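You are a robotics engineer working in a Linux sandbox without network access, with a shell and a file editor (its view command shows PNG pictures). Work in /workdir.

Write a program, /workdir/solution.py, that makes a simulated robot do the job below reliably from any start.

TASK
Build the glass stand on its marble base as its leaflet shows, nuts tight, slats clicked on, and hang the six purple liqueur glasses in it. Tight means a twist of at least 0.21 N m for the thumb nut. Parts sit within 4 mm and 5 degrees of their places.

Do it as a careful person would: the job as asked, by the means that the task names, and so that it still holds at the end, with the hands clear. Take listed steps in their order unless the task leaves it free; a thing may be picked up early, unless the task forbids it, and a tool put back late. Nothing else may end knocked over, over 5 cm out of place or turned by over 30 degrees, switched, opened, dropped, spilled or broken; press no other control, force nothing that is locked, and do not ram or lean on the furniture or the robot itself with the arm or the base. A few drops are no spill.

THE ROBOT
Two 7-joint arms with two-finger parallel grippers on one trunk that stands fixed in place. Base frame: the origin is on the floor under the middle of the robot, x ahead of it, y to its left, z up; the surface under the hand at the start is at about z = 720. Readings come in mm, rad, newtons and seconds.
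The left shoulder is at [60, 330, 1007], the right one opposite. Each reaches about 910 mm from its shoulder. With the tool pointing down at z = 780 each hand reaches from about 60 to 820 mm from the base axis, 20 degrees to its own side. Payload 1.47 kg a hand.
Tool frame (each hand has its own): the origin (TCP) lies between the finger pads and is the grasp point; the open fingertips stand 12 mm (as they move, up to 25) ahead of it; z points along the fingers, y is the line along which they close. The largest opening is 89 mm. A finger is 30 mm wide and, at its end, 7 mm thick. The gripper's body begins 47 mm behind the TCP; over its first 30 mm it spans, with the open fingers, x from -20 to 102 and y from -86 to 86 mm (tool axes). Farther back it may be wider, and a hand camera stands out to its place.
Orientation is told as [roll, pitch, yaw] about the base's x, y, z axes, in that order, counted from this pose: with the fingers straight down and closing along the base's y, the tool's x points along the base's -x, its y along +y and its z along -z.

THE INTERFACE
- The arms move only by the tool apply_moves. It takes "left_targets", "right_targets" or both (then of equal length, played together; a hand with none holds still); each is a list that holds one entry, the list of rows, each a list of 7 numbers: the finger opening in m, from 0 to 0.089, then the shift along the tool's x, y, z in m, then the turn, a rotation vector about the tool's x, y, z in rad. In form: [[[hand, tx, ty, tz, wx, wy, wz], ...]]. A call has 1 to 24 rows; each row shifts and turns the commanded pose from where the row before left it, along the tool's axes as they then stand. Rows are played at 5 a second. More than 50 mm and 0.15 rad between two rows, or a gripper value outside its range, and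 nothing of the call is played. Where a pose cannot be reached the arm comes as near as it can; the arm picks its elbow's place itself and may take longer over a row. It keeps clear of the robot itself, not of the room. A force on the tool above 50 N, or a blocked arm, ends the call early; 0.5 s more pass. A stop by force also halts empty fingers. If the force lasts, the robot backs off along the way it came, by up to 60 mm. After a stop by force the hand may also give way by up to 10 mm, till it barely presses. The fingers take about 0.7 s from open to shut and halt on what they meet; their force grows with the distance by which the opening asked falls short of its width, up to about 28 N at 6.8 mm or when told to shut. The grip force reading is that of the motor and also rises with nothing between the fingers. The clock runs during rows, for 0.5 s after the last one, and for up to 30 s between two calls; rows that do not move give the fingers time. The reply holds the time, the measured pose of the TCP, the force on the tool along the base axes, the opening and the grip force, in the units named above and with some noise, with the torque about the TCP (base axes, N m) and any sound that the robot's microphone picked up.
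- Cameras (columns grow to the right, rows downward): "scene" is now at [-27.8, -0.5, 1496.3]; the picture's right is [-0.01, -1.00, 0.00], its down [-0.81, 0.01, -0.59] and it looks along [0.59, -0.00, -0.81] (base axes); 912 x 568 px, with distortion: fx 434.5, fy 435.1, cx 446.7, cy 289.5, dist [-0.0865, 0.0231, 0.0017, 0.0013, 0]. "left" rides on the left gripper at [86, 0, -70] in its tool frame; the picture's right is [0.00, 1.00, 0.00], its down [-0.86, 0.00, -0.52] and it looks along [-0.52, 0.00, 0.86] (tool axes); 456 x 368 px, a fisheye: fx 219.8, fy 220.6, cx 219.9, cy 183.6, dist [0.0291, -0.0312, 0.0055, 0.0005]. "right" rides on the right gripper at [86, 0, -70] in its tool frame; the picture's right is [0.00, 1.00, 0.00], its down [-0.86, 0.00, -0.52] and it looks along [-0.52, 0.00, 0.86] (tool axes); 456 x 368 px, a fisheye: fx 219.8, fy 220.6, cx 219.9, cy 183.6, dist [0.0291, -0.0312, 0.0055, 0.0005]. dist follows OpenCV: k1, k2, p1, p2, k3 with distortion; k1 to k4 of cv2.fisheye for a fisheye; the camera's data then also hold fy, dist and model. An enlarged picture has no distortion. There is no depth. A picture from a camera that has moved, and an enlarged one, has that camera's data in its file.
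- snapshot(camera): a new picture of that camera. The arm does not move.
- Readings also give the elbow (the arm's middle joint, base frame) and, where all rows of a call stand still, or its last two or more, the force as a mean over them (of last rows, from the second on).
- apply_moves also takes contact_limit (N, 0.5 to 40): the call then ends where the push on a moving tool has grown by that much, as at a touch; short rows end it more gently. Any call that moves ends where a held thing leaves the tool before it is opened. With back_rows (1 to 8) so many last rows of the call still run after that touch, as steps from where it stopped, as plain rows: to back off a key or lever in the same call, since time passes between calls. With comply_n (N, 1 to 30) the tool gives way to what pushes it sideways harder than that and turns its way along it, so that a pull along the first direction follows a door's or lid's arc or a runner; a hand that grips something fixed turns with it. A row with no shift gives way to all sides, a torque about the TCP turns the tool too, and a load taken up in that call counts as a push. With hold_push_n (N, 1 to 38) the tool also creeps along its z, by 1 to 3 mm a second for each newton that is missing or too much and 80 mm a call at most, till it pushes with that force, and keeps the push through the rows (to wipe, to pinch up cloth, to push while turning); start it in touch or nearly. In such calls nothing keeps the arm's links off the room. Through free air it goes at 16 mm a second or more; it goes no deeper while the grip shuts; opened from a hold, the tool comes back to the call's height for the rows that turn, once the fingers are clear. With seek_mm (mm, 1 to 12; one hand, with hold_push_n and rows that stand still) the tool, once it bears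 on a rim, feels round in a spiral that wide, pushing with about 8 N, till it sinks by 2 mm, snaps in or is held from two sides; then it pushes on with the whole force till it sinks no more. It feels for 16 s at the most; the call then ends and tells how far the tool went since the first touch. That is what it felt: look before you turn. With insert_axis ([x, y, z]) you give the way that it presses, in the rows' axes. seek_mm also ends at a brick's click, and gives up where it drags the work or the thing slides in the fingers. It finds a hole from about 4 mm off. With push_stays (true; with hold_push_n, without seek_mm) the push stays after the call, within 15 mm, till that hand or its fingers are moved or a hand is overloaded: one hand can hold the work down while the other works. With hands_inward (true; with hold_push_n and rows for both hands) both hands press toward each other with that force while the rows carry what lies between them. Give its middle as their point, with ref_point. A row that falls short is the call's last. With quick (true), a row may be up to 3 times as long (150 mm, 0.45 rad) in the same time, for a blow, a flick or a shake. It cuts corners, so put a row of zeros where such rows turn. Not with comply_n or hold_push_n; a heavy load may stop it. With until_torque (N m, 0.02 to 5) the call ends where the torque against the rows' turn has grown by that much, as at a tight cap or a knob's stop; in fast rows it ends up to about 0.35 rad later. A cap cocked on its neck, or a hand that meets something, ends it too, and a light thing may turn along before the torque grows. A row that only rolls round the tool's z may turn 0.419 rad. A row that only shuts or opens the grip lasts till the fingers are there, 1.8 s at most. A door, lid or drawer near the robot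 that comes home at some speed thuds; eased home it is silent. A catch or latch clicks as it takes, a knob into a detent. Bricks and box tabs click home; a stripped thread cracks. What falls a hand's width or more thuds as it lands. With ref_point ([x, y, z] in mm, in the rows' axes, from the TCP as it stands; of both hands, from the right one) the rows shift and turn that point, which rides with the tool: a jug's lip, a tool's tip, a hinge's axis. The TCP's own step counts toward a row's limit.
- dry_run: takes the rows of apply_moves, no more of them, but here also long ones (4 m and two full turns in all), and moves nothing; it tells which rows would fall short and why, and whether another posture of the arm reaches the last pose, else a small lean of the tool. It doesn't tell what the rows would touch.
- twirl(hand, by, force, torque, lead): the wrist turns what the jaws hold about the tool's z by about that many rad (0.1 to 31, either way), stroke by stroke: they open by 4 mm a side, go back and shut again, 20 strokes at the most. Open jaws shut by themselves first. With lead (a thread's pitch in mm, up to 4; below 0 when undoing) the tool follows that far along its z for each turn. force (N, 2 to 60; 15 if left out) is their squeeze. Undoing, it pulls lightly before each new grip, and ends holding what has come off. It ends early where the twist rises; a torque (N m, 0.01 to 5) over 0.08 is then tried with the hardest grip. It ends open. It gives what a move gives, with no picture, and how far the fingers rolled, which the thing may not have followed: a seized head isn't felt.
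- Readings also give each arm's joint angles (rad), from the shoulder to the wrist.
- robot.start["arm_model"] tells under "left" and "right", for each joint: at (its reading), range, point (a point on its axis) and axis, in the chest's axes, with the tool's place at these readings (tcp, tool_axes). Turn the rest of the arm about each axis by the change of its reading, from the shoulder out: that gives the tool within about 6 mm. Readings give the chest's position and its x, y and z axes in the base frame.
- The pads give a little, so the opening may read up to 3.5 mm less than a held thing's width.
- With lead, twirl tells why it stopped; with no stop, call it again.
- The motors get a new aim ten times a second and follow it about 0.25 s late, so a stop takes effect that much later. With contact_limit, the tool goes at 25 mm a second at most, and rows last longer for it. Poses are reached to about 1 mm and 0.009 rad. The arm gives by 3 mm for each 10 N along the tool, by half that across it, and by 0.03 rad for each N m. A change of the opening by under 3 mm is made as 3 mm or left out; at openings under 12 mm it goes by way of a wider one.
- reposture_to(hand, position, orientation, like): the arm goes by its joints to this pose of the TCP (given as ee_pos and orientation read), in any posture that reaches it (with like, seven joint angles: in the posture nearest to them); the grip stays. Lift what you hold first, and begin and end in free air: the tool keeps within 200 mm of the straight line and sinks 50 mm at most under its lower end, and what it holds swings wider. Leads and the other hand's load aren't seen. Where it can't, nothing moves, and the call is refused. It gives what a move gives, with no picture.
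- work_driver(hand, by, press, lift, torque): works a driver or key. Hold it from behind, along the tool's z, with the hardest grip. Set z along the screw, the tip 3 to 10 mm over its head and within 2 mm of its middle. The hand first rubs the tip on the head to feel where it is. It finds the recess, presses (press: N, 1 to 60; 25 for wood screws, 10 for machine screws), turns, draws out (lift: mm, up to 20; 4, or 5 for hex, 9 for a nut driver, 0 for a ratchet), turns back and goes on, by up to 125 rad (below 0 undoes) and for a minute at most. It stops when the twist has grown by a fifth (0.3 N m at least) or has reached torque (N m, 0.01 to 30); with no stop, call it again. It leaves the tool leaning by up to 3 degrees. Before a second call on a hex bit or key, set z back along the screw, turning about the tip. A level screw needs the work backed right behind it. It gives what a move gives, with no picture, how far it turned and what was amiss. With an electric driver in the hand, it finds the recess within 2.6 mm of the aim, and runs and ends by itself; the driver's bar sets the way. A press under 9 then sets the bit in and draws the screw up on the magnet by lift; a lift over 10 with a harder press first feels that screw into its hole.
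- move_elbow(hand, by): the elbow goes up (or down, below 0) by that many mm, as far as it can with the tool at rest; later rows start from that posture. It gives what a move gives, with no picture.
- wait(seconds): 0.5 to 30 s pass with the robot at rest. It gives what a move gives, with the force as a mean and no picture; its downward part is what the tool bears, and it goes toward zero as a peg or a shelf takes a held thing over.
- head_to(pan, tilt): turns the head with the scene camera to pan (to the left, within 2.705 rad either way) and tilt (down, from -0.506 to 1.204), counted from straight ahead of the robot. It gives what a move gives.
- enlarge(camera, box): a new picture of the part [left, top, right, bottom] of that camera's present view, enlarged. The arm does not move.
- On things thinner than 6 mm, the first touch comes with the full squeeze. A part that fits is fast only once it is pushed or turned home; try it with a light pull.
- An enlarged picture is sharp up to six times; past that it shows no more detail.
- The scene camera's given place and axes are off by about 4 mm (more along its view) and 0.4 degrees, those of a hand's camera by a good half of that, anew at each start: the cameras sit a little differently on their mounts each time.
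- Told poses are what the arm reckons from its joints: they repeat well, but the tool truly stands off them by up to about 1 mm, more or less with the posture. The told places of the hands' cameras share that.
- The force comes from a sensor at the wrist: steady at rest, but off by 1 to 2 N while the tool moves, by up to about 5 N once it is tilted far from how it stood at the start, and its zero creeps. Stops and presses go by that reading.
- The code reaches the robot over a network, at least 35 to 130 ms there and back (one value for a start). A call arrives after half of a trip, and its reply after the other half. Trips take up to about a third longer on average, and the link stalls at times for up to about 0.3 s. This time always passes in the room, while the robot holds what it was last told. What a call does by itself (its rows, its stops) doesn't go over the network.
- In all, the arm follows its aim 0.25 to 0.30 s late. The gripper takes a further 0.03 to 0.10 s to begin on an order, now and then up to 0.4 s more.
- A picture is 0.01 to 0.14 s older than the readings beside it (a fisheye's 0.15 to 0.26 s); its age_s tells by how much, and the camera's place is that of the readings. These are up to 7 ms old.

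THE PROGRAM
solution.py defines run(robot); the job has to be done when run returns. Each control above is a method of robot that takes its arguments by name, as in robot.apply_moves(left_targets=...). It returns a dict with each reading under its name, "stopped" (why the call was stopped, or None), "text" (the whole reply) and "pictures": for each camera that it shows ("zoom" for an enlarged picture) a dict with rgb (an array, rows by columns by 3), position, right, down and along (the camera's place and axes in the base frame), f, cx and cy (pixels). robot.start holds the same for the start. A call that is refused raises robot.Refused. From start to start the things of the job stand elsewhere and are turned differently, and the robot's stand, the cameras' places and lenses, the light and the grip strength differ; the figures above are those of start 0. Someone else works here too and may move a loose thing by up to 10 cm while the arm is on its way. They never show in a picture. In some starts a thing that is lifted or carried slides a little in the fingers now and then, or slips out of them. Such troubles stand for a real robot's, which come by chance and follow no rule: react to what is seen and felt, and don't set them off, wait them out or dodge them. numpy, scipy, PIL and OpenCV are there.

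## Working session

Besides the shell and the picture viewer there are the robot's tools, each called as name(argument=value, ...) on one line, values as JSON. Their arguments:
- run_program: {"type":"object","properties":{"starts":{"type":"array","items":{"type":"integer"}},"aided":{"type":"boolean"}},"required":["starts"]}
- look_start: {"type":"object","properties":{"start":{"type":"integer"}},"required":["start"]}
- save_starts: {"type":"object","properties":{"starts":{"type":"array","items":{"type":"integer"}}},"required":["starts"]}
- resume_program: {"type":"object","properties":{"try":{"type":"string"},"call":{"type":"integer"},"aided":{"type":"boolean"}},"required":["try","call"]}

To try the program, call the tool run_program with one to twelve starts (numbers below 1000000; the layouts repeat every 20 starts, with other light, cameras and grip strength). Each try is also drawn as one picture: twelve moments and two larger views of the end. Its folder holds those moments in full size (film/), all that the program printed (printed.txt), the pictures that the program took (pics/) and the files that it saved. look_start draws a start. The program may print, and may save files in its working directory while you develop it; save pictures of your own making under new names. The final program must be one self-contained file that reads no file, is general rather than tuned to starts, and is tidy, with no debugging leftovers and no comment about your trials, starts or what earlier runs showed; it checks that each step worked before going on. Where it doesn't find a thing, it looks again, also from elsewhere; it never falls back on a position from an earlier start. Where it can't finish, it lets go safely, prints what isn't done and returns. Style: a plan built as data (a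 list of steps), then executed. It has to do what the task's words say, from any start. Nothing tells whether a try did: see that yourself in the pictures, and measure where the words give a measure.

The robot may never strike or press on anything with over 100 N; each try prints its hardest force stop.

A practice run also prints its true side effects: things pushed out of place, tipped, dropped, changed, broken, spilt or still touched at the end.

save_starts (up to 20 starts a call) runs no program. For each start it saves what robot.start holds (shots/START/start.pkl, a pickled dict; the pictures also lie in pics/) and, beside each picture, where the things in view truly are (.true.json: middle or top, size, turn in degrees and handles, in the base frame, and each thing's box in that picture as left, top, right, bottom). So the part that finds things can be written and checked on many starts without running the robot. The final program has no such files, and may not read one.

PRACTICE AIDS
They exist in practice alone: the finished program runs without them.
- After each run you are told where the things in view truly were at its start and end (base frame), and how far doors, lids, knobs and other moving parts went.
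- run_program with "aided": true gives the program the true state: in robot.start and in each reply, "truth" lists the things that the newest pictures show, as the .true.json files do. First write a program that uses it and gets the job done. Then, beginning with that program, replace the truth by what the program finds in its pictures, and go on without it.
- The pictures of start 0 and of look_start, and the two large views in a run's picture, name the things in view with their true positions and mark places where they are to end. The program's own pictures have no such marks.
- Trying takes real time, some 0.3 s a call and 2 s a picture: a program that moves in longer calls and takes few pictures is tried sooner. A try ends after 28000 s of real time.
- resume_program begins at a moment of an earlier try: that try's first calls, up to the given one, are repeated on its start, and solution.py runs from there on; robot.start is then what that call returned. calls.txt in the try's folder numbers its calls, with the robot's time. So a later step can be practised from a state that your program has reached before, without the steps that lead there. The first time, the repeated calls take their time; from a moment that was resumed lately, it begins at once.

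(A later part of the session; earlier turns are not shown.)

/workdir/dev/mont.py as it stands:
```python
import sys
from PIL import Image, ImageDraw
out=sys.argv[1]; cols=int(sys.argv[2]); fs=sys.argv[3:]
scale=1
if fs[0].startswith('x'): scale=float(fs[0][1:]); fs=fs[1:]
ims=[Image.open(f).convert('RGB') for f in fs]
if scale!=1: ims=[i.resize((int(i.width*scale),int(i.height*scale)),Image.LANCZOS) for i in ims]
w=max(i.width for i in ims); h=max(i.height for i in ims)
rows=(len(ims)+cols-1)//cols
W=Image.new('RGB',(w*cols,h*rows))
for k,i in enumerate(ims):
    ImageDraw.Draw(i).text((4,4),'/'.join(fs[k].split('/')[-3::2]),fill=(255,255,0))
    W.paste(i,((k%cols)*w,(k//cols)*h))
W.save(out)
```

View /workdir/view/a.png

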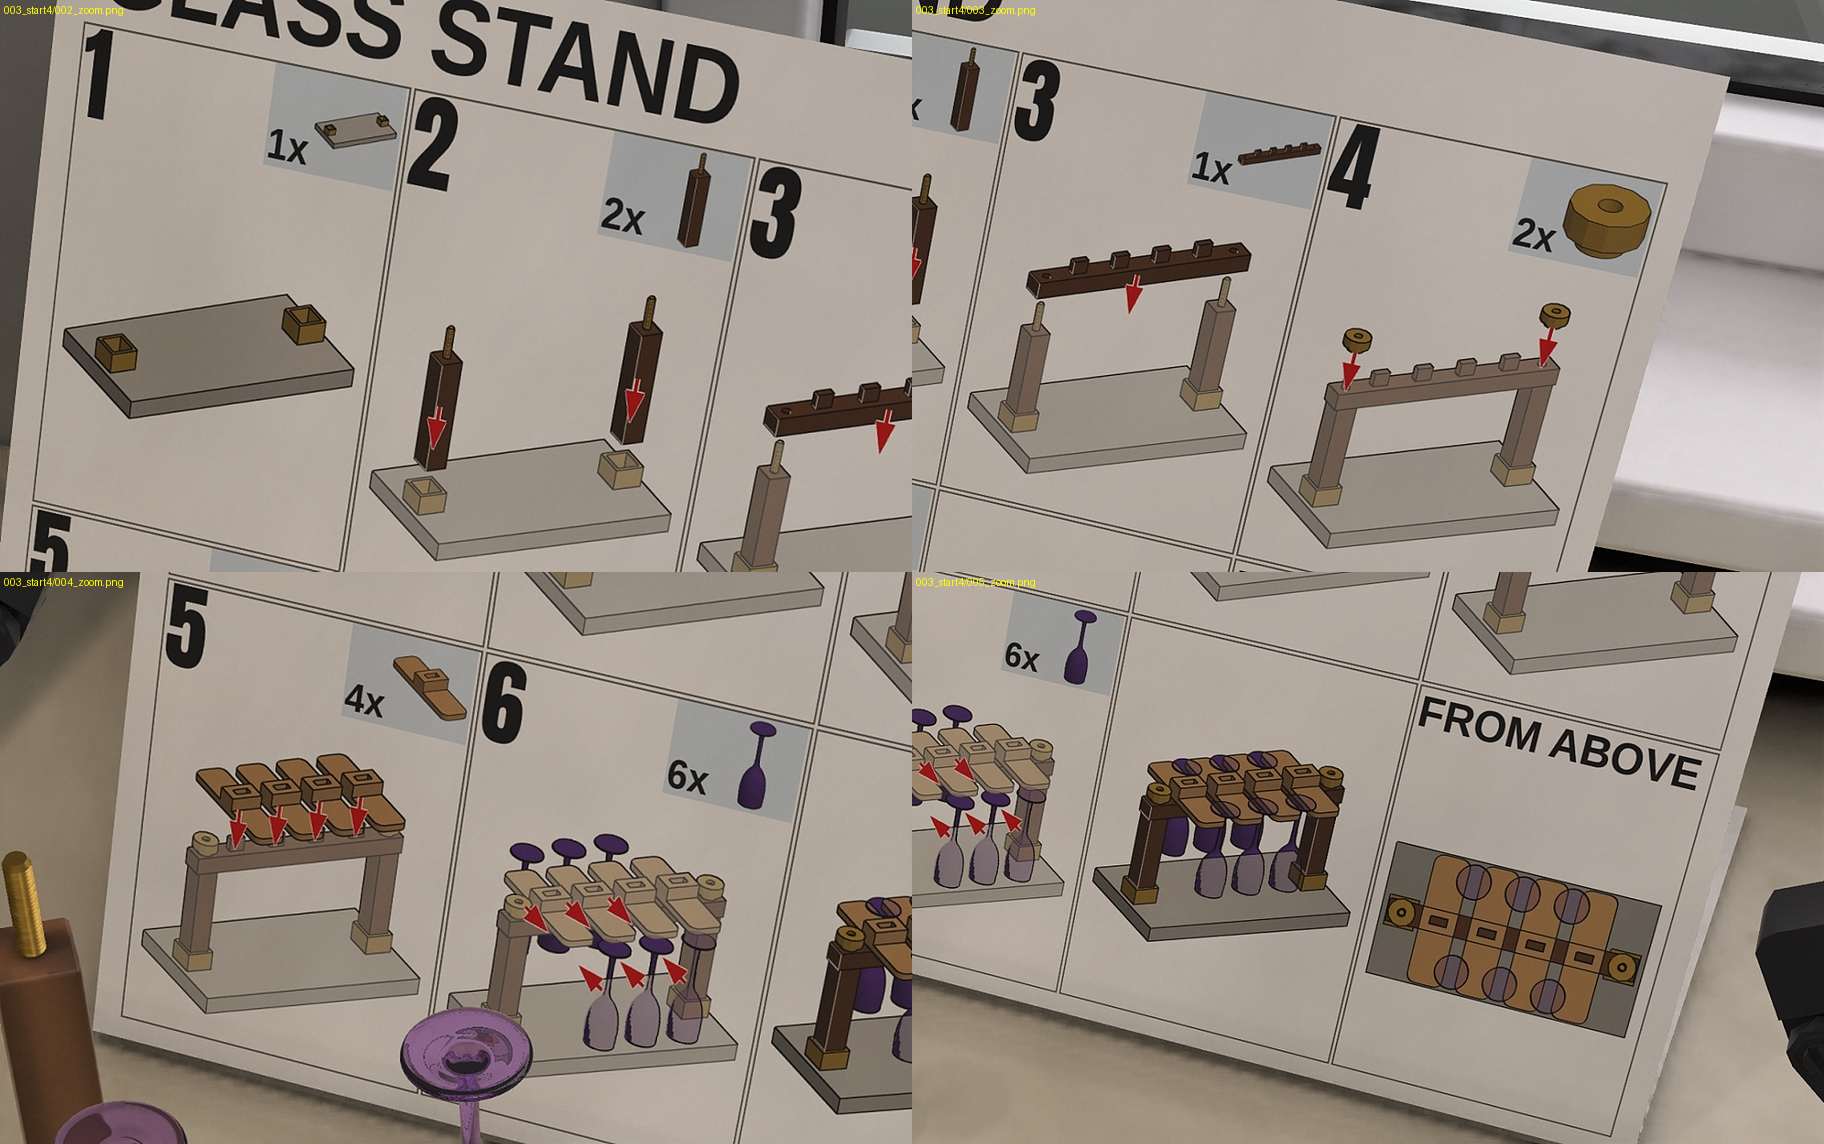

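View /workdir/view/b.png

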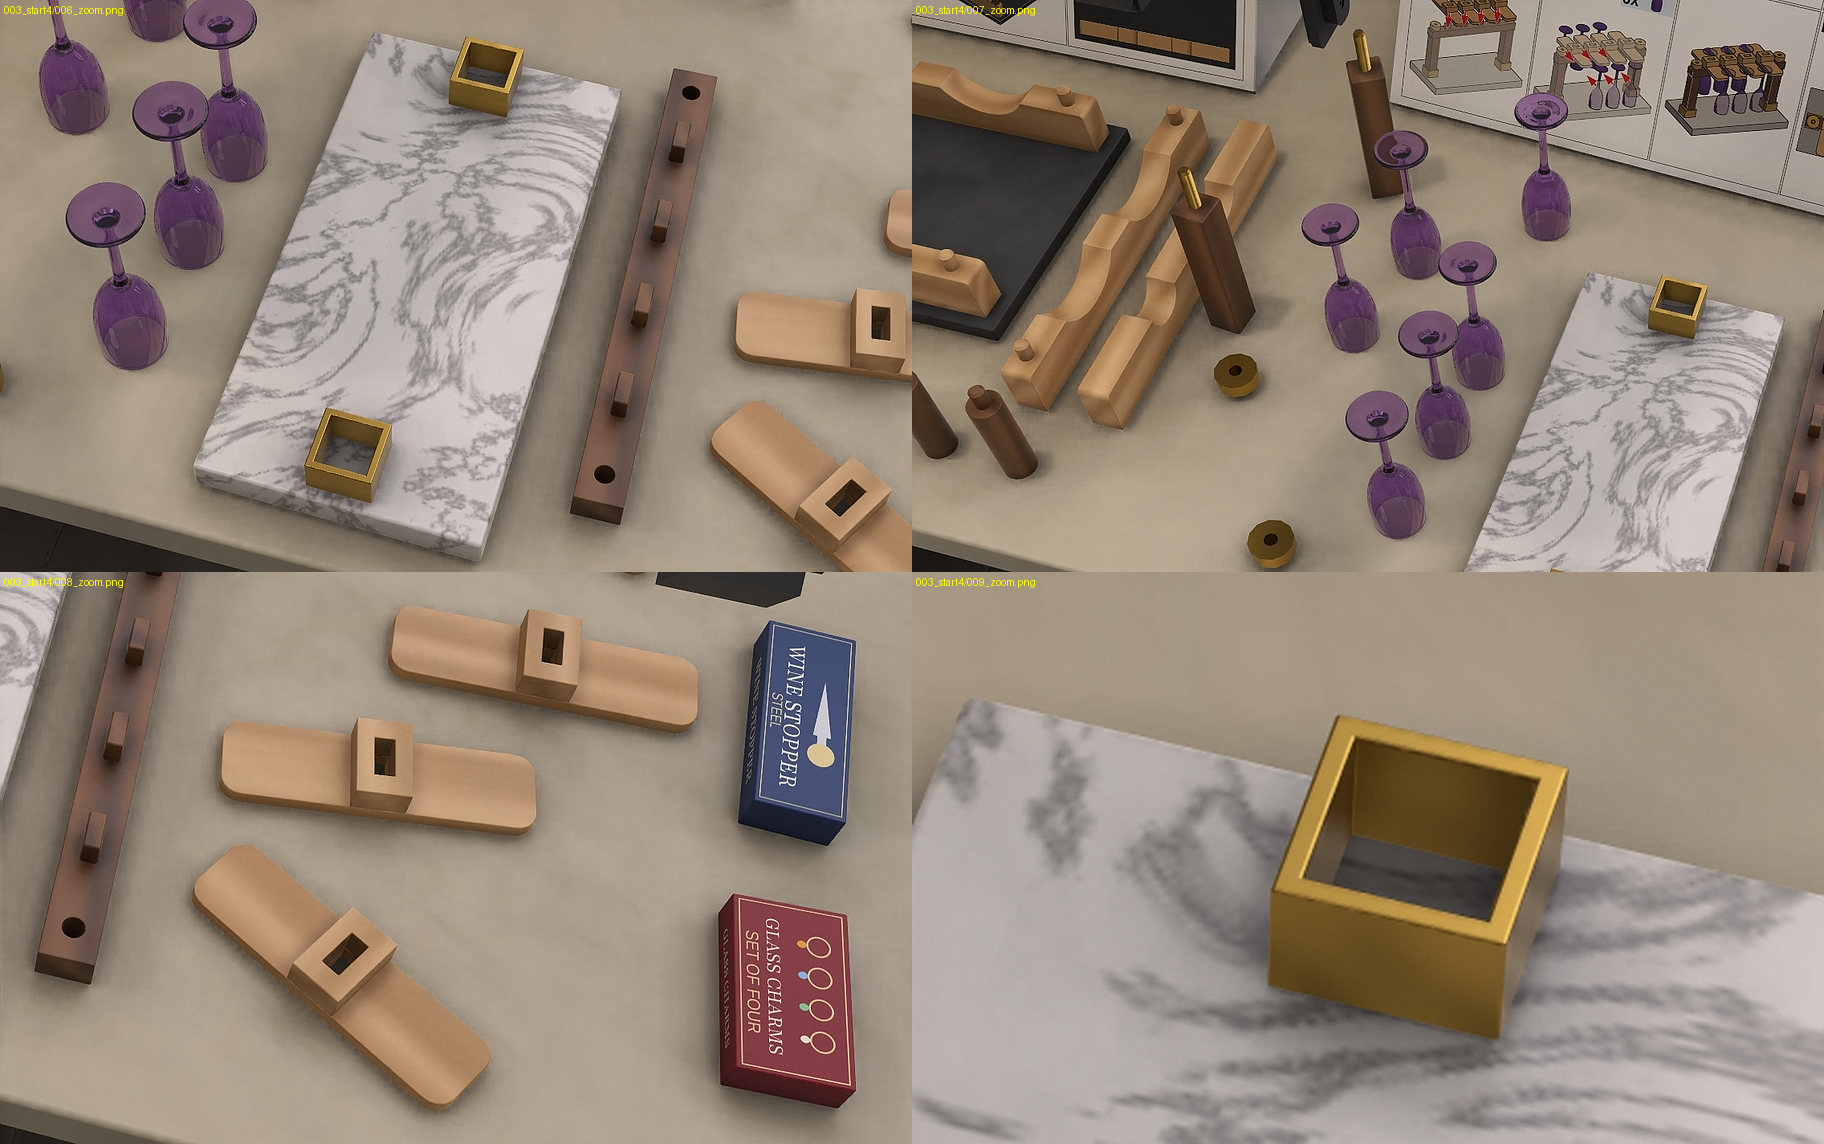

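View /workdir/view/c.png

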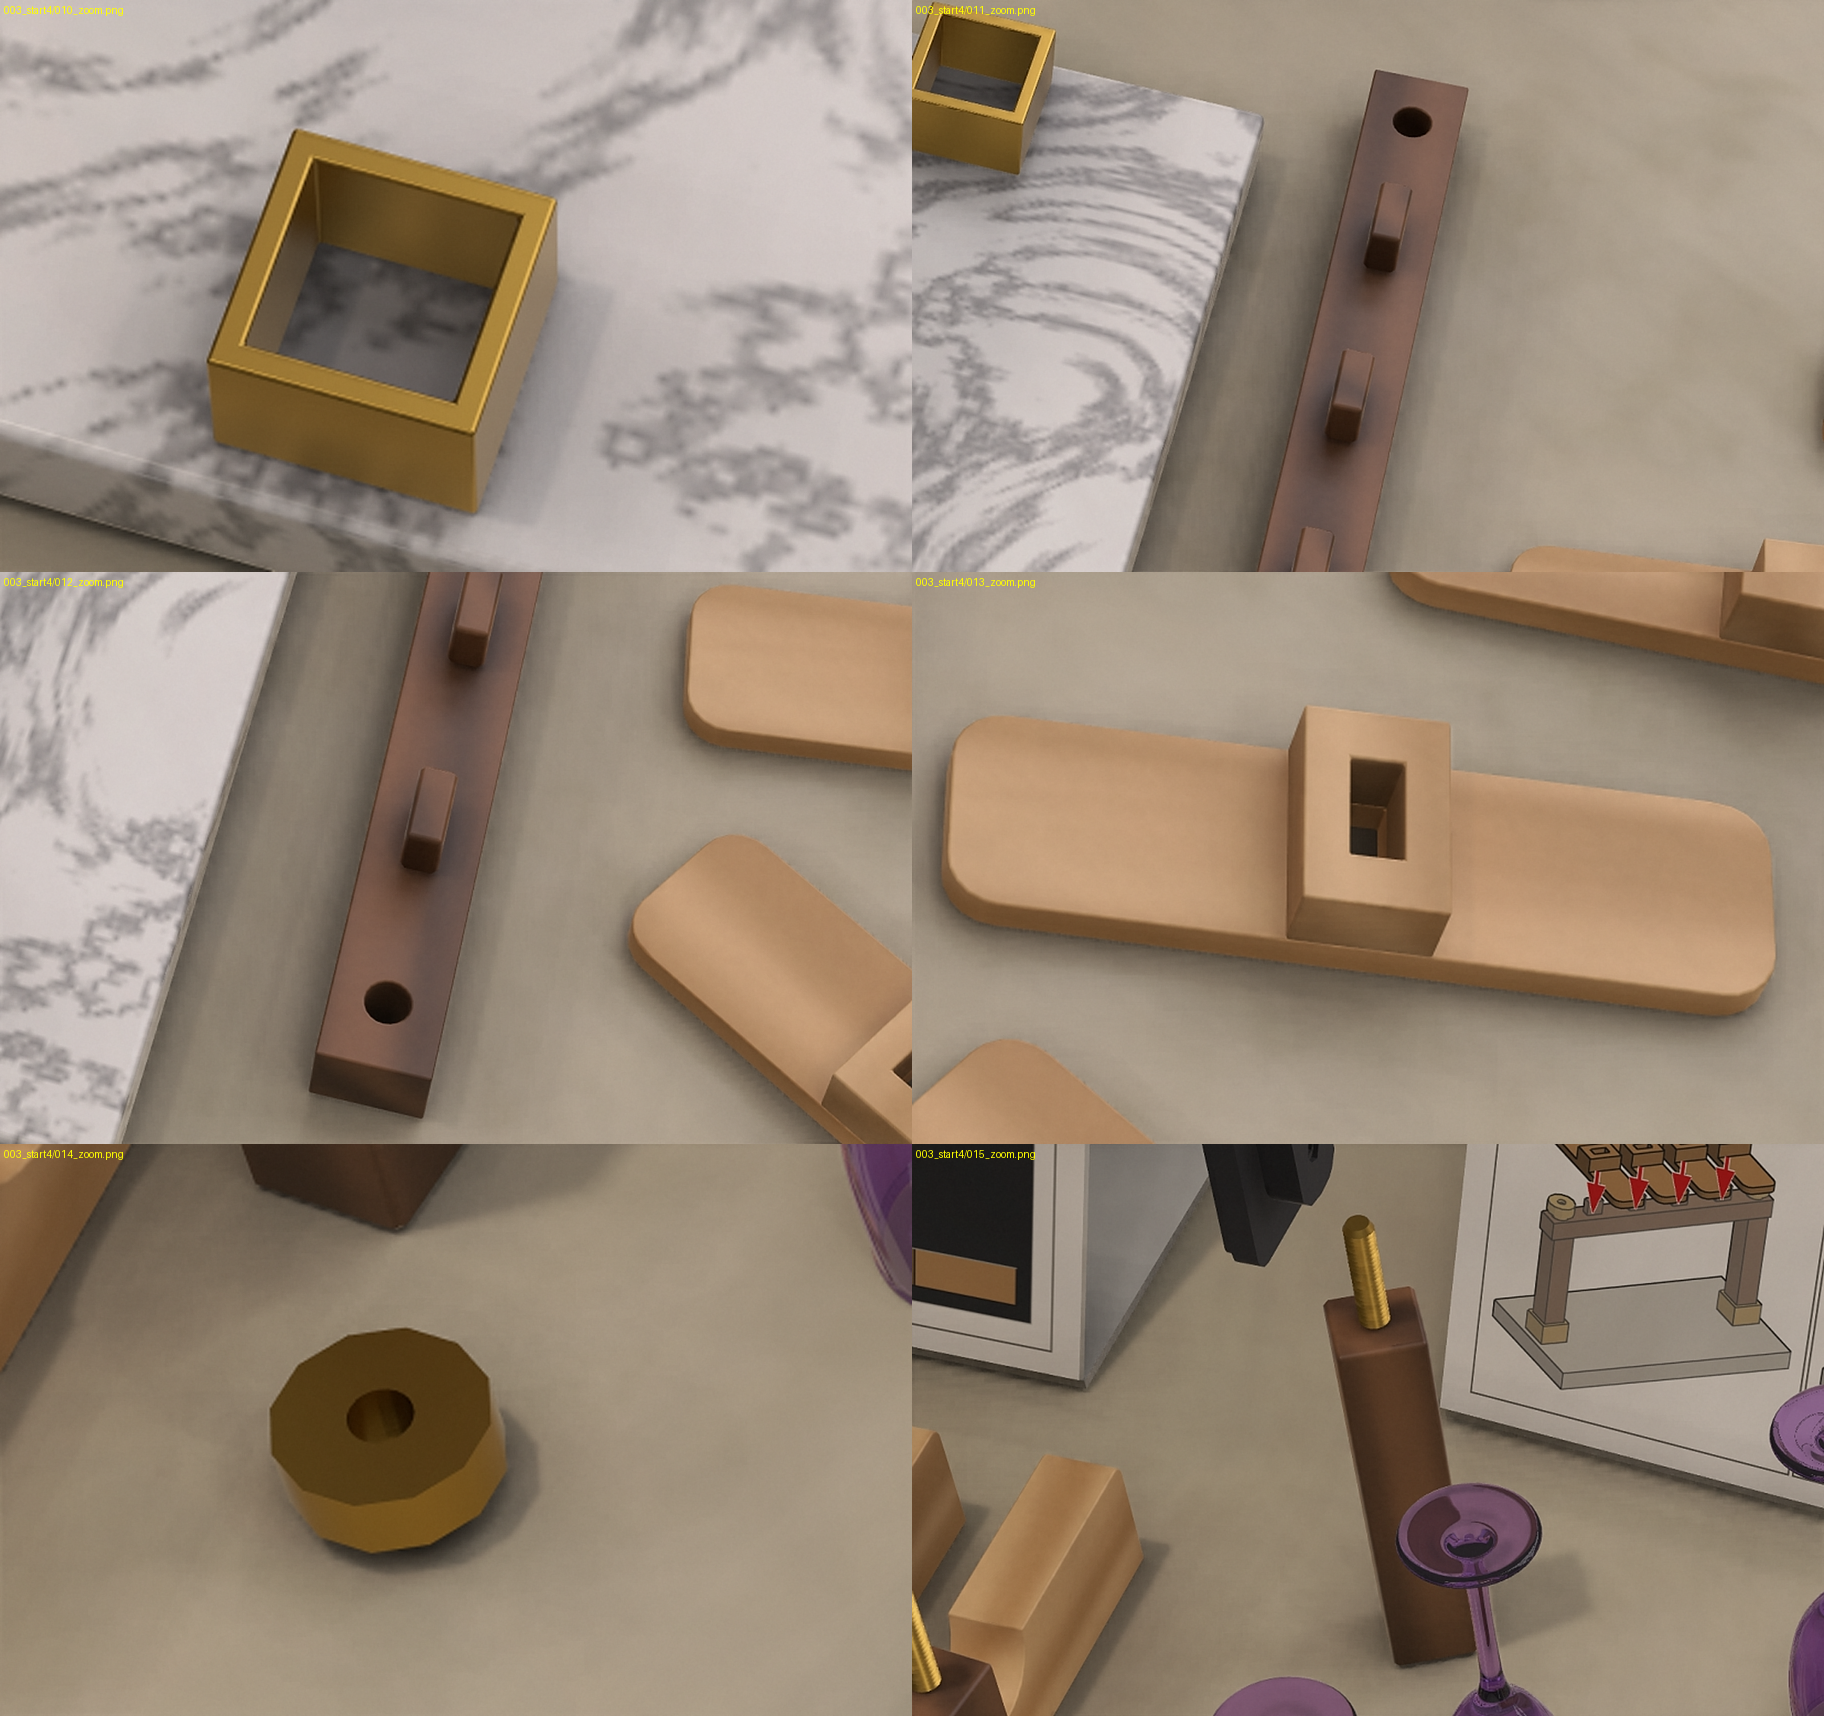

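```bash
cd /workdir; cat > dev/cam.py <<'EOF'
import numpy as np, cv2, json, pickle
from PIL import Image
def load(path):
    p=json.load(open(path.replace('.png','.json')))
    for k in ('position','right','down','along'): p[k]=np.array(p[k],float)
    p['rgb']=np.array(Image.open(path).convert('RGB'))
    return p
def R(p):
    M=np.array([p['right'],p['down'],p['along']],float).T
    u,_,vt=np.linalg.svd(M); return u@vt
def project(p,X):
    X=np.asarray(X,float); c=(X-p['position'])@R(p)
    x=c[...,0]/c[...,2]; y=c[...,1]/c[...,2]
    m=p.get('model'); d=p.get('dist')
    if m=='fisheye':
        r=np.hypot(c[...,0],c[...,1]); th=np.arctan2(r,c[...,2])
        td=th*(1+d[0]*th**2+d[1]*th**4+d[2]*th**6+d[3]*th**8)
        s=td/np.maximum(r,1e-9); x=c[...,0]*s; y=c[...,1]*s
    elif m=='radial':
        r2=x*x+y*y; k=1+d[0]*r2+d[1]*r2**2+d[4]*r2**3
        x,y=x*k+2*d[2]*x*y+d[3]*(r2+2*x*x), y*k+d[2]*(r2+2*y*y)+2*d[3]*x*y
    return np.stack([p['f']*x+p['cx'],p.get('fy',p['f'])*y+p['cy']],-1)
def ray(p,uv):
    uv=np.asarray(uv,float); K=np.array([[p['f'],0,p['cx']],[0,p.get('fy',p['f']),p['cy']],[0,0,1]])
    q=uv.reshape(-1,1,2); m=p.get('model')
    if m=='fisheye': n=cv2.fisheye.undistortPoints(q,K,np.array(p['dist'],float))
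    elif m=='radial': n=cv2.undistortPoints(q,K,np.array(p['dist'],float))
    else: n=(q-[p['cx'],p['cy']])/p['f']
    n=n.reshape(-1,2); d=np.c_[n,np.ones(len(n))]@R(p).T
    d/=np.linalg.norm(d,axis=1,keepdims=True)
    return d.reshape(uv.shape[:-1]+(3,))
def onz(p,uv,z):
    d=ray(p,uv); t=(z-p['position'][2])/d[...,2]
    return p['position']+d*t[...,None]
def tri(obs):
    A=np.zeros((3,3)); b=np.zeros(3)
    for p,uv in obs:
        d=ray(p,uv); M=np.eye(3)-np.outer(d,d); A+=M; b+=M@p['position']
    X=np.linalg.solve(A,b)
    return X,[float(np.linalg.norm(np.cross(ray(p,uv),X-p['position']))) for p,uv in obs]
def ortho(p,z,x0,x1,y0,y1,res):
    xs=np.arange(x1,x0,-res); ys=np.arange(y1,y0,-res)
    X=np.stack(np.broadcast_arrays(xs[:,None],ys[None,:],z),-1)
    uv=project(p,X).astype(np.float32)
    return cv2.remap(p['rgb'],uv[...,0],uv[...,1],cv2.INTER_CUBIC)
EOF
cd dev; python3 -c "
from cam import *
ims=[]
for s in range(20):
    d=pickle.load(open(f'../shots/{s}/start.pkl','rb')); p=d['pictures']['scene']
    print(s,p['position'],p['f'],d['head pan, tilt'],d['chest position'],d['left_ee_pos'],d['right_ee_pos'],d['left_orientation'],d['arm_model']['left']['point'][0],d['pictures']['left']['f'])
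    o=ortho(p,720,150,850,-480,480,2.0).copy()
    for x in range(200,850,100): cv2.line(o,(0,(850-x)//2),(8,(850-x)//2),(255,255,0)); cv2.putText(o,str(x),(10,(850-x)//2+4),0,0.35,(255,255,0))
    cv2.line(o,(240,340),(240,350),(255,255,0))
    for sy in (330,-330): cv2.circle(o,((480-sy)//2,(850-60)//2),350,(0,255,0) if sy>0 else (255,0,0))
    cv2.putText(o,str(s),(440,20),0,0.6,(255,255,0),2)
    ims.append(o)
Image.fromarray(np.vstack([np.hstack(ims[i*4:i*4+4]) for i in range(5)])).save('../view/a.png')
"
```

```text
0 [-2.7800e+01 -5.0000e-01  1.4963e+03] 434.5 [-0.007, 0.935] [-0.2, 0.0, 1006.9] [451.5, 101.6, 1041.9] [437.0, -294.3, 1050.3] [0.002, 0.0, 0.0] [60.0, 330.0, 0.0] 219.8
1 [ -34.3    6.1 1489.3] 392.4 [0.089, 1.035] [0.0, 0.1, 1007.0] [423.3, 186.4, 1015.6] [594.6, -258.1, 963.9] [0.0, 0.0, 0.0] [60.0, 330.0, 0.0] 219.8
2 [ -36.3   15.  1488.7] 475.9 [0.225, 1.044] [-0.0, -0.1, 1007.1] [487.8, 217.2, 980.3] [578.1, -253.8, 963.6] [0.0, 0.0, 0.0] [60.0, 330.0, 0.0] 219.8
3 [ -33.7    2.1 1489.5] 482.5 [0.03, 1.031] [-0.1, 0.1, 1006.9] [446.5, 121.1, 989.9] [390.1, -249.4, 1072.4] [0.0, 0.0, 0.0] [60.0, 330.0, 0.0] 219.8
4 [ -32.9   19.5 1493.5] 513.1 [0.276, 0.976] [-0.0, 0.0, 1006.8] [478.4, 351.4, 1038.5] [379.5, -95.7, 1062.2] [0.002, 0.0, 0.002] [60.0, 330.0, 0.0] 219.8
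5 [ -28.5   -2.3 1495.6] 435.0 [-0.03, 0.948] [0.0, 0.1, 1006.8] [508.7, 157.7, 979.3] [422.5, -188.6, 1023.1] [0.0, 0.0, 0.0] [60.0, 330.0, 0.0] 219.8
6 [ -31.     2.5 1492.6] 511.5 [0.035, 0.988] [0.1, 0.0, 1006.9] [442.7, 134.7, 1044.7] [458.4, -263.4, 972.2] [0.0, 0.0, 0.0] [60.0, 330.0, 0.0] 219.8
7 [ -31.6   -4.3 1492. ] 522.2 [-0.059, 0.997] [0.1, -0.0, 1006.9] [450.4, 108.1, 987.7] [421.9, -309.4, 1012.0] [0.0, 0.0, 0.002] [60.0, 330.0, 0.0] 219.8
8 [ -33.1    9.8 1491. ] 443.4 [0.141, 1.011] [0.1, -0.0, 1007.0] [403.1, 227.4, 1071.3] [460.8, -206.6, 976.2] [0.0, 0.0, 0.0] [60.0, 330.0, 0.0] 219.8
9 [-3.0000e+01  7.0000e-01  1.4936e+03] 463.1 [0.009, 0.974] [-0.0, 0.2, 1007.2] [430.0, 171.9, 1038.7] [433.4, -161.8, 1025.0] [0.0, 0.0, 0.0] [60.0, 330.0, 0.0] 219.8
10 [ -29.7    4.3 1494.1] 408.3 [0.059, 0.967] [0.1, -0.1, 1007.0] [473.9, 638.5, 990.9] [538.4, -259.0, 1001.3] [0.0, -0.002, 0.002] [60.0, 330.0, 0.0] 219.8
11 [ -30.7   15.4 1494.8] 413.2 [0.213, 0.956] [0.0, 0.1, 1007.0] [397.9, 237.2, 1054.0] [456.5, -76.7, 969.0] [0.0, 0.002, 0.002] [60.0, 330.0, 0.0] 219.8
12 [ -28.3   -7.2 1496.1] 448.1 [-0.096, 0.939] [0.0, 0.0, 1007.1] [449.2, 110.4, 1050.1] [455.9, -269.3, 1005.9] [0.0, 0.0, 0.0] [60.0, 330.0, 0.0] 219.8
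13 [ -28.3   13.8 1497.3] 496.7 [0.187, 0.923] [-0.0, 0.2, 1006.9] [417.8, 319.1, 1019.4] [436.6, -152.9, 1055.8] [0.002, 0.004, 0.0] [60.0, 330.0, 0.0] 219.8
14 [ -25.5    8.5 1500. ] 457.6 [0.112, 0.888] [-0.0, -0.1, 1007.0] [616.2, 238.0, 973.7] [569.0, -306.0, 987.8] [0.002, -0.001, 0.0] [60.0, 330.0, 0.0] 219.8
15 [ -32.9    7.4 1490.7] 490.7 [0.106, 1.014] [-0.1, -0.1, 1006.9] [434.8, 160.2, 1051.6] [436.7, -153.6, 1064.1] [0.0, 0.0, 0.0] [60.0, 330.0, 0.0] 219.8
16 [ -33.4   -8.9 1490.5] 417.4 [-0.129, 1.018] [-0.0, 0.1, 1006.9] [380.6, 88.9, 1067.3] [450.3, -292.3, 1004.8] [0.003, 0.0, -0.002] [60.0, 330.0, 0.0] 219.8
17 [ -32.1    6.7 1491.7] 480.3 [0.096, 1.002] [-0.0, 0.2, 1007.1] [409.8, 214.2, 1046.1] [427.4, -178.8, 1052.0] [-0.002, 0.002, 0.002] [60.0, 330.0, 0.0] 219.8
18 [ -31.5  -13.6 1493.5] 499.3 [-0.19, 0.976] [0.1, -0.0, 1007.1] [488.8, 126.6, 980.1] [439.4, -318.0, 996.8] [0.0, 0.0, 0.002] [60.0, 330.0, 0.0] 219.8
19 [ -40.8   27.  1488.2] 430.5 [0.415, 1.052] [-0.0, -0.1, 1007.0] [470.6, 312.8, 973.1] [444.8, -129.0, 1018.1] [0.002, 0.0, 0.0] [60.0, 330.0, 0.0] 219.8
```

View /workdir/view/a.png

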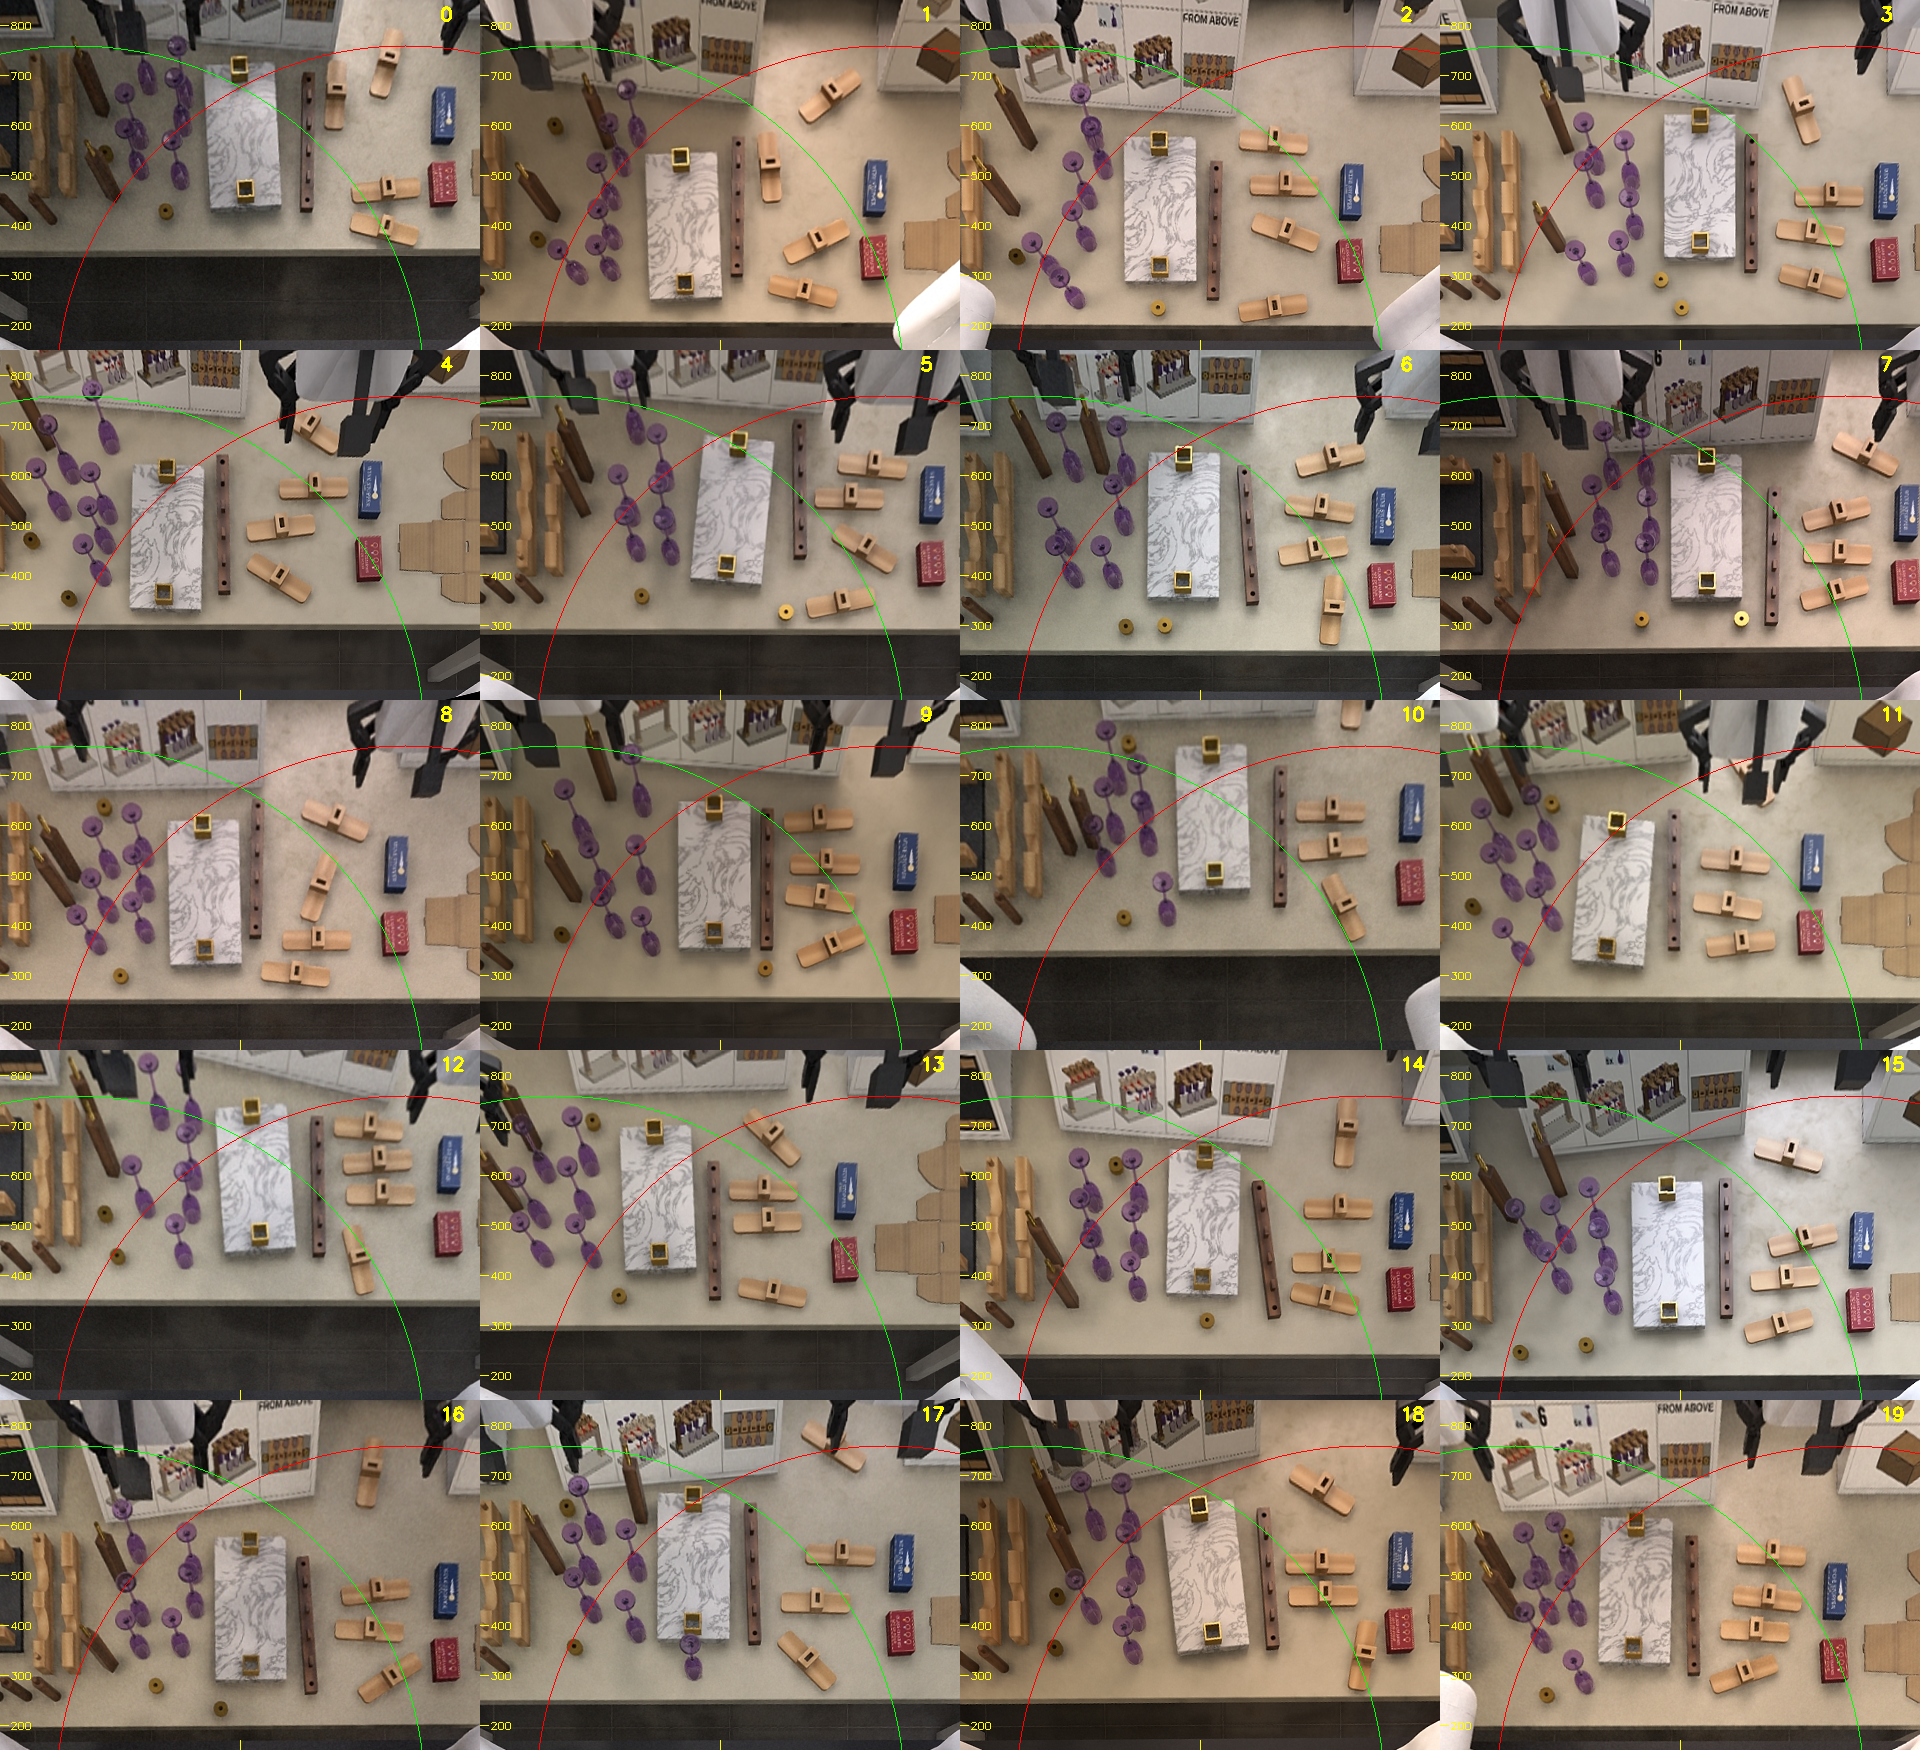

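```bash
cd /workdir; cat > dev/ex.py <<'EOF'
import numpy as np, sys, pickle, time
from scipy.spatial.transform import Rotation as Rot
sys.path.insert(0,'/workdir/dev')
from cam import project
R0=np.diag([-1.,1,-1])
def rot(yaw=0,pitch=0,roll=0): return Rot.from_euler('xyz',[roll,pitch,yaw]).as_matrix()@R0
class Arm:
    def __init__(s,robot,name):
        s.r=robot; s.n=name; s.last=robot.start; s.g=robot.start[name+'_grip_width']/1000; s.g=min(s.g,0.089)
    def pose(s):
        o=s.last[s.n+'_orientation']
        return np.array(s.last[s.n+'_ee_pos']),rot(o[2],o[1],o[0])
    def rows(s,p,R,step=40,g=None):
        p0,Ra=s.pose(); p=np.array(p,float)
        w=Rot.from_matrix(Ra.T@R).as_rotvec()
        n=int(max(1,np.ceil(np.linalg.norm(p-p0)/step),np.ceil(np.linalg.norm(w)/0.14)))
        out=[]
        for i in range(n):
            Ri=Ra@Rot.from_rotvec(w*i/n).as_matrix()
            out.append([s.g]+list(Ri.T@(p-p0)/n/1000)+list(w/n))
        return [[float(v) for v in r] for r in out]
    def play(s,rows,**k):
        for i in range(0,len(rows),24):
            s.last=s.r.apply_moves(**{s.n+'_targets':[rows[i:i+24]]},**k)
            if s.last['stopped']: break
        return s.last
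    def go(s,p,R,step=40,still=0,**k):
        return s.play(s.rows(p,R,step)+[[s.g,0,0,0,0,0,0]]*still,**k)
    def grip(s,mm):
        s.g=mm/1000; return s.play([[s.g,0,0,0,0,0,0]])
    def brief(s,tag=''):
        L=s.last; n=s.n
        print(tag,'t',L['time_s'],L[n+'_ee_pos'],L[n+'_orientation'],'F',L[n+'_ft_force'],'T',L[n+'_wrist_torque'],'w',L[n+'_grip_width'],L[n+'_grasp_force'],L['stopped'], [l for l in L['text'].split('\n') if not l.startswith(('left_','right_','time_s','chest','head'))])
    def zoom(s,X,half=38):
        if 'pictures' not in s.last or s.n not in s.last['pictures']: pic=s.r.snapshot(camera=s.n)['pictures'][s.n]
        else: pic=s.last['pictures'][s.n]
        u,v=project(pic,X); h=half*368/456
        return s.r.enlarge(camera=s.n,box=[int(u-half),int(v-h),int(u+half),int(v+h)])
EOF
cat > solution.py <<'EOF'
import sys; sys.path.insert(0,'/workdir/dev')
from ex import *
def run(robot):
    L=Arm(robot,'left'); Rr=Arm(robot,'right')
    t=time.time()
    r=L.go([380,150,960],rot(0)); print(time.time()-t); print(r['text']); print(r['pictures'].keys())
    r=robot.wait(seconds=0.5); L.last=r; L.brief('wait')
    for p in ([700,0,930],[690,0,930],[680,0,930],[670,0,930],[660,0,930],[770,330,780],[780,330,750]):
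        d=robot.dry_run(left_targets=[[[0.089]+[float(v) for v in L.pose()[1].T@(np.array(p)-L.pose()[0])/1000]+[0,0,0]]])
        print(p,np.hypot(p[0]-60,p[1]-330),d['text'],d.keys())
    t=time.time()
    r=robot.snapshot(camera='left'); print(time.time()-t,r['text'],r.keys())
    t=time.time()
    r=robot.enlarge(camera='left',box=[100,100,200,200]); print(time.time()-t,r['text'],{k:(v.shape if k=='rgb' else v) for k,v in r['pictures']['zoom'].items()})
    r=robot.enlarge(camera='left',box=[0,0,456,368]); print(time.time()-t,r['text'],{k:(v.shape if k=='rgb' else v) for k,v in r['pictures']['zoom'].items()})
    r=robot.enlarge(camera='left',box=[150.5,200.5,290.5,340.5]); print(time.time()-t,r['text'],{k:(v.shape if k=='rgb' else v) for k,v in r['pictures']['zoom'].items()})
    L.grip(30); L.brief('grip30')
    r=robot.enlarge(camera='left',box=[130,190,310,335])
    L.grip(0); L.brief('grip0')
    r=robot.enlarge(camera='left',box=[130,190,310,335])
EOF
```

```text
(no output)
```

run_program(starts=[4])

```text
start 4: the program ran to its end; ended at 7 s after 17 calls; force stops 0; side effects: none; picture: runs/004_start4/film.png
truly, at the start (base frame, mm): 
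truly, at the end (base frame, mm): 
 posture reaches the last pose from here; it does with the tool turned by [-0.192, -0.192, 0.0] rad about the base axes) dict_keys(['stopped', 'text', 'left hand would fall short', 'pictures'])
[690, 0, 930] 711.1961754677819 left hand would fall short: row 1 (row 1: the arm is stretched; short by 10.0 mm and 0.0 rad; no clear posture reaches the last pose from here; it does with the tool turned by [0.0, -0.262, 0.0] rad about the base axes) dict_keys(['stopped', 'text', 'left hand would fall short', 'pictures'])
[680, 0, 930] 702.3531875061151 every row is in reach dict_keys(['stopped', 'text', 'every row is in reach', 'pictures'])
[670, 0, 930] 693.5416353759881 every row is in reach dict_keys(['stopped', 'text', 'every row is in reach', 'pictures'])
[660, 0, 930] 684.7627326307996 every row is in reach dict_keys(['stopped', 'text', 'every row is in reach', 'pictures'])
[770, 330, 780] 710.0 every row is in reach dict_keys(['stopped', 'text', 'every row is in reach', 'pictures'])
[780, 330, 750] 720.0 every row is in reach dict_keys(['stopped', 'text', 'every row is in reach', 'pictures'])
0.7120897769927979 taken dict_keys(['stopped', 'text', 'taken', 'pictures'])
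0.5899991989135742 3.80 times; it has an f, cx and cy of its own {'position': array([ 293.9,  149.3, 1029.7]), 'right': array([0.    , 1.    , 0.0019]), 'down': array([ 0.8549, -0.001 ,  0.5189]), 'along': array([ 0.5189,  0.0016, -0.8549]), 'f': 835.8, 'cx': 531.7, 'cy': 378.3, 'age_s': 0.239, 'rgb': (456, 456, 3)}
1.1604585647583008 0.48 times; it has an f, cx and cy of its own {'position': array([ 293.9,  149.3, 1029.7]), 'right': array([0.    , 1.    , 0.0019]), 'down': array([ 0.8549, -0.001 ,  0.5189]), 'along': array([ 0.5189,  0.0016, -0.8549]), 'f': 106.3, 'cx': 227.8, 'cy': 227.8, 'age_s': 0.239, 'rgb': (456, 456, 3)}
1.8310902118682861 2.54 times; it has an f, cx and cy of its own {'position': array([ 293.9,  149.3, 1029.7]), 'right': array([0.    , 1.    , 0.0019]), 'down': array([ 0.8549, -0.001 ,  0.5189]), 'along': array([ 0.5189,  0.0016, -0.8549]), 'f': 559.2, 'cx': 225.7, 'cy': -43.0, 'age_s': 0.249, 'rgb': (456, 456, 3)}
grip30 t 5.7 [379.6, 149.7, 960.1] [0.002, -0.002, 0.002] F [-0.1, 0.0, 0.1] T [0.0, -0.02, 0.01] w 30.0 0.1 None ["left joints allow a turn about the tool's z of: [1.396, -5.76]"]
grip0 t 7.0 [379.6, 149.7, 960.0] [0.002, -0.002, 0.002] F [0.0, -0.2, 0.1] T [0.03, 0.0, 0.01] w 0.0 23.3 None ["left joints allow a turn about the tool's z of: [1.396, -5.76]"]
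```

```bash
cd /workdir; head -c 1300 runs/004_start4/printed.txt; ls runs/004_start4/pics | grep png; P=runs/004_start4/pics; python3 dev/mont.py view/a.png 3 $P/00[1-9]*.png $P/01*.png
```

```text
1.0804061889648438
time_s: 2.0
left_ee_pos: [379.2, 149.1, 959.9]
left_orientation: [0.002, -0.002, 0.0]
left_ft_force: [-0.1, 0.0, 0.3]
left_wrist_torque: [0.01, 0.0, 0.01]
left_grip_width: 88.8
left_grasp_force: 0.1
left_joint angles: [1.332, -0.463, -0.73, 2.389, -0.339, 1.131, -2.335]
left_elbow: [70.8, 431.1, 1287.0]
right_ee_pos: [379.5, -95.7, 1062.2]
right_orientation: [-0.002, 0.0, 0.002]
right_ft_force: [0.0, 0.1, -0.1]
right_wrist_torque: [0.0, -0.01, 0.01]
right_grip_width: 88.8
right_grasp_force: 0.1
right_joint angles: [0.878, -0.288, -0.211, 2.056, -0.061, 1.368, -2.456]
right_elbow: [47.1, -363.0, 1303.1]
left joints allow a turn about the tool's z of: [1.396, -5.76]
chest position: [-0.0, 0.0, 1006.8]
chest axes: [[1.0, 0.0, 0.0], [0.0, 1.0, 0.0], [0.0, 0.0, 1.0]]
head pan, tilt: [0.276, 0.976]
dict_keys([])
wait t 3.1 [379.6, 149.7, 960.1] [0.002, -0.002, 0.002] F [-0.1, 0.0, 0.2] T [0.01, -0.01, 0.01] w 88.8 0.1 None []
[700, 0, 930] 720.0694410957876 left hand would fall short: row 1 (row 1: the arm is stretched; short by 18.0 mm and 0.0 rad; no clear posture reaches the last pose from here; it does with the tool turned by [-0.192, -0.192, 0.0] rad about the base axes) dict_keys(['stopped', 'text', 'left hand would fall short', 'pictures'])
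[690, 0, 930] 711.1000_left.png
000_right.png
000_scene.png
010_left.png
011_zoom.png
012_zoom.png
013_zoom.png
016_zoom.png
018_zoom.pngTraceback (most recent call last):
  File "/workdir/dev/mont.py", line 6, in <module>
    ims=[Image.open(f).convert('RGB') for f in fs]
         ~~~~~~~~~~^^^
    fp = builtins.open(filename, "rb")
FileNotFoundError: [Errno 2] No such file or directory: 'runs/004_start4/pics/00[1-9]*.png'
```

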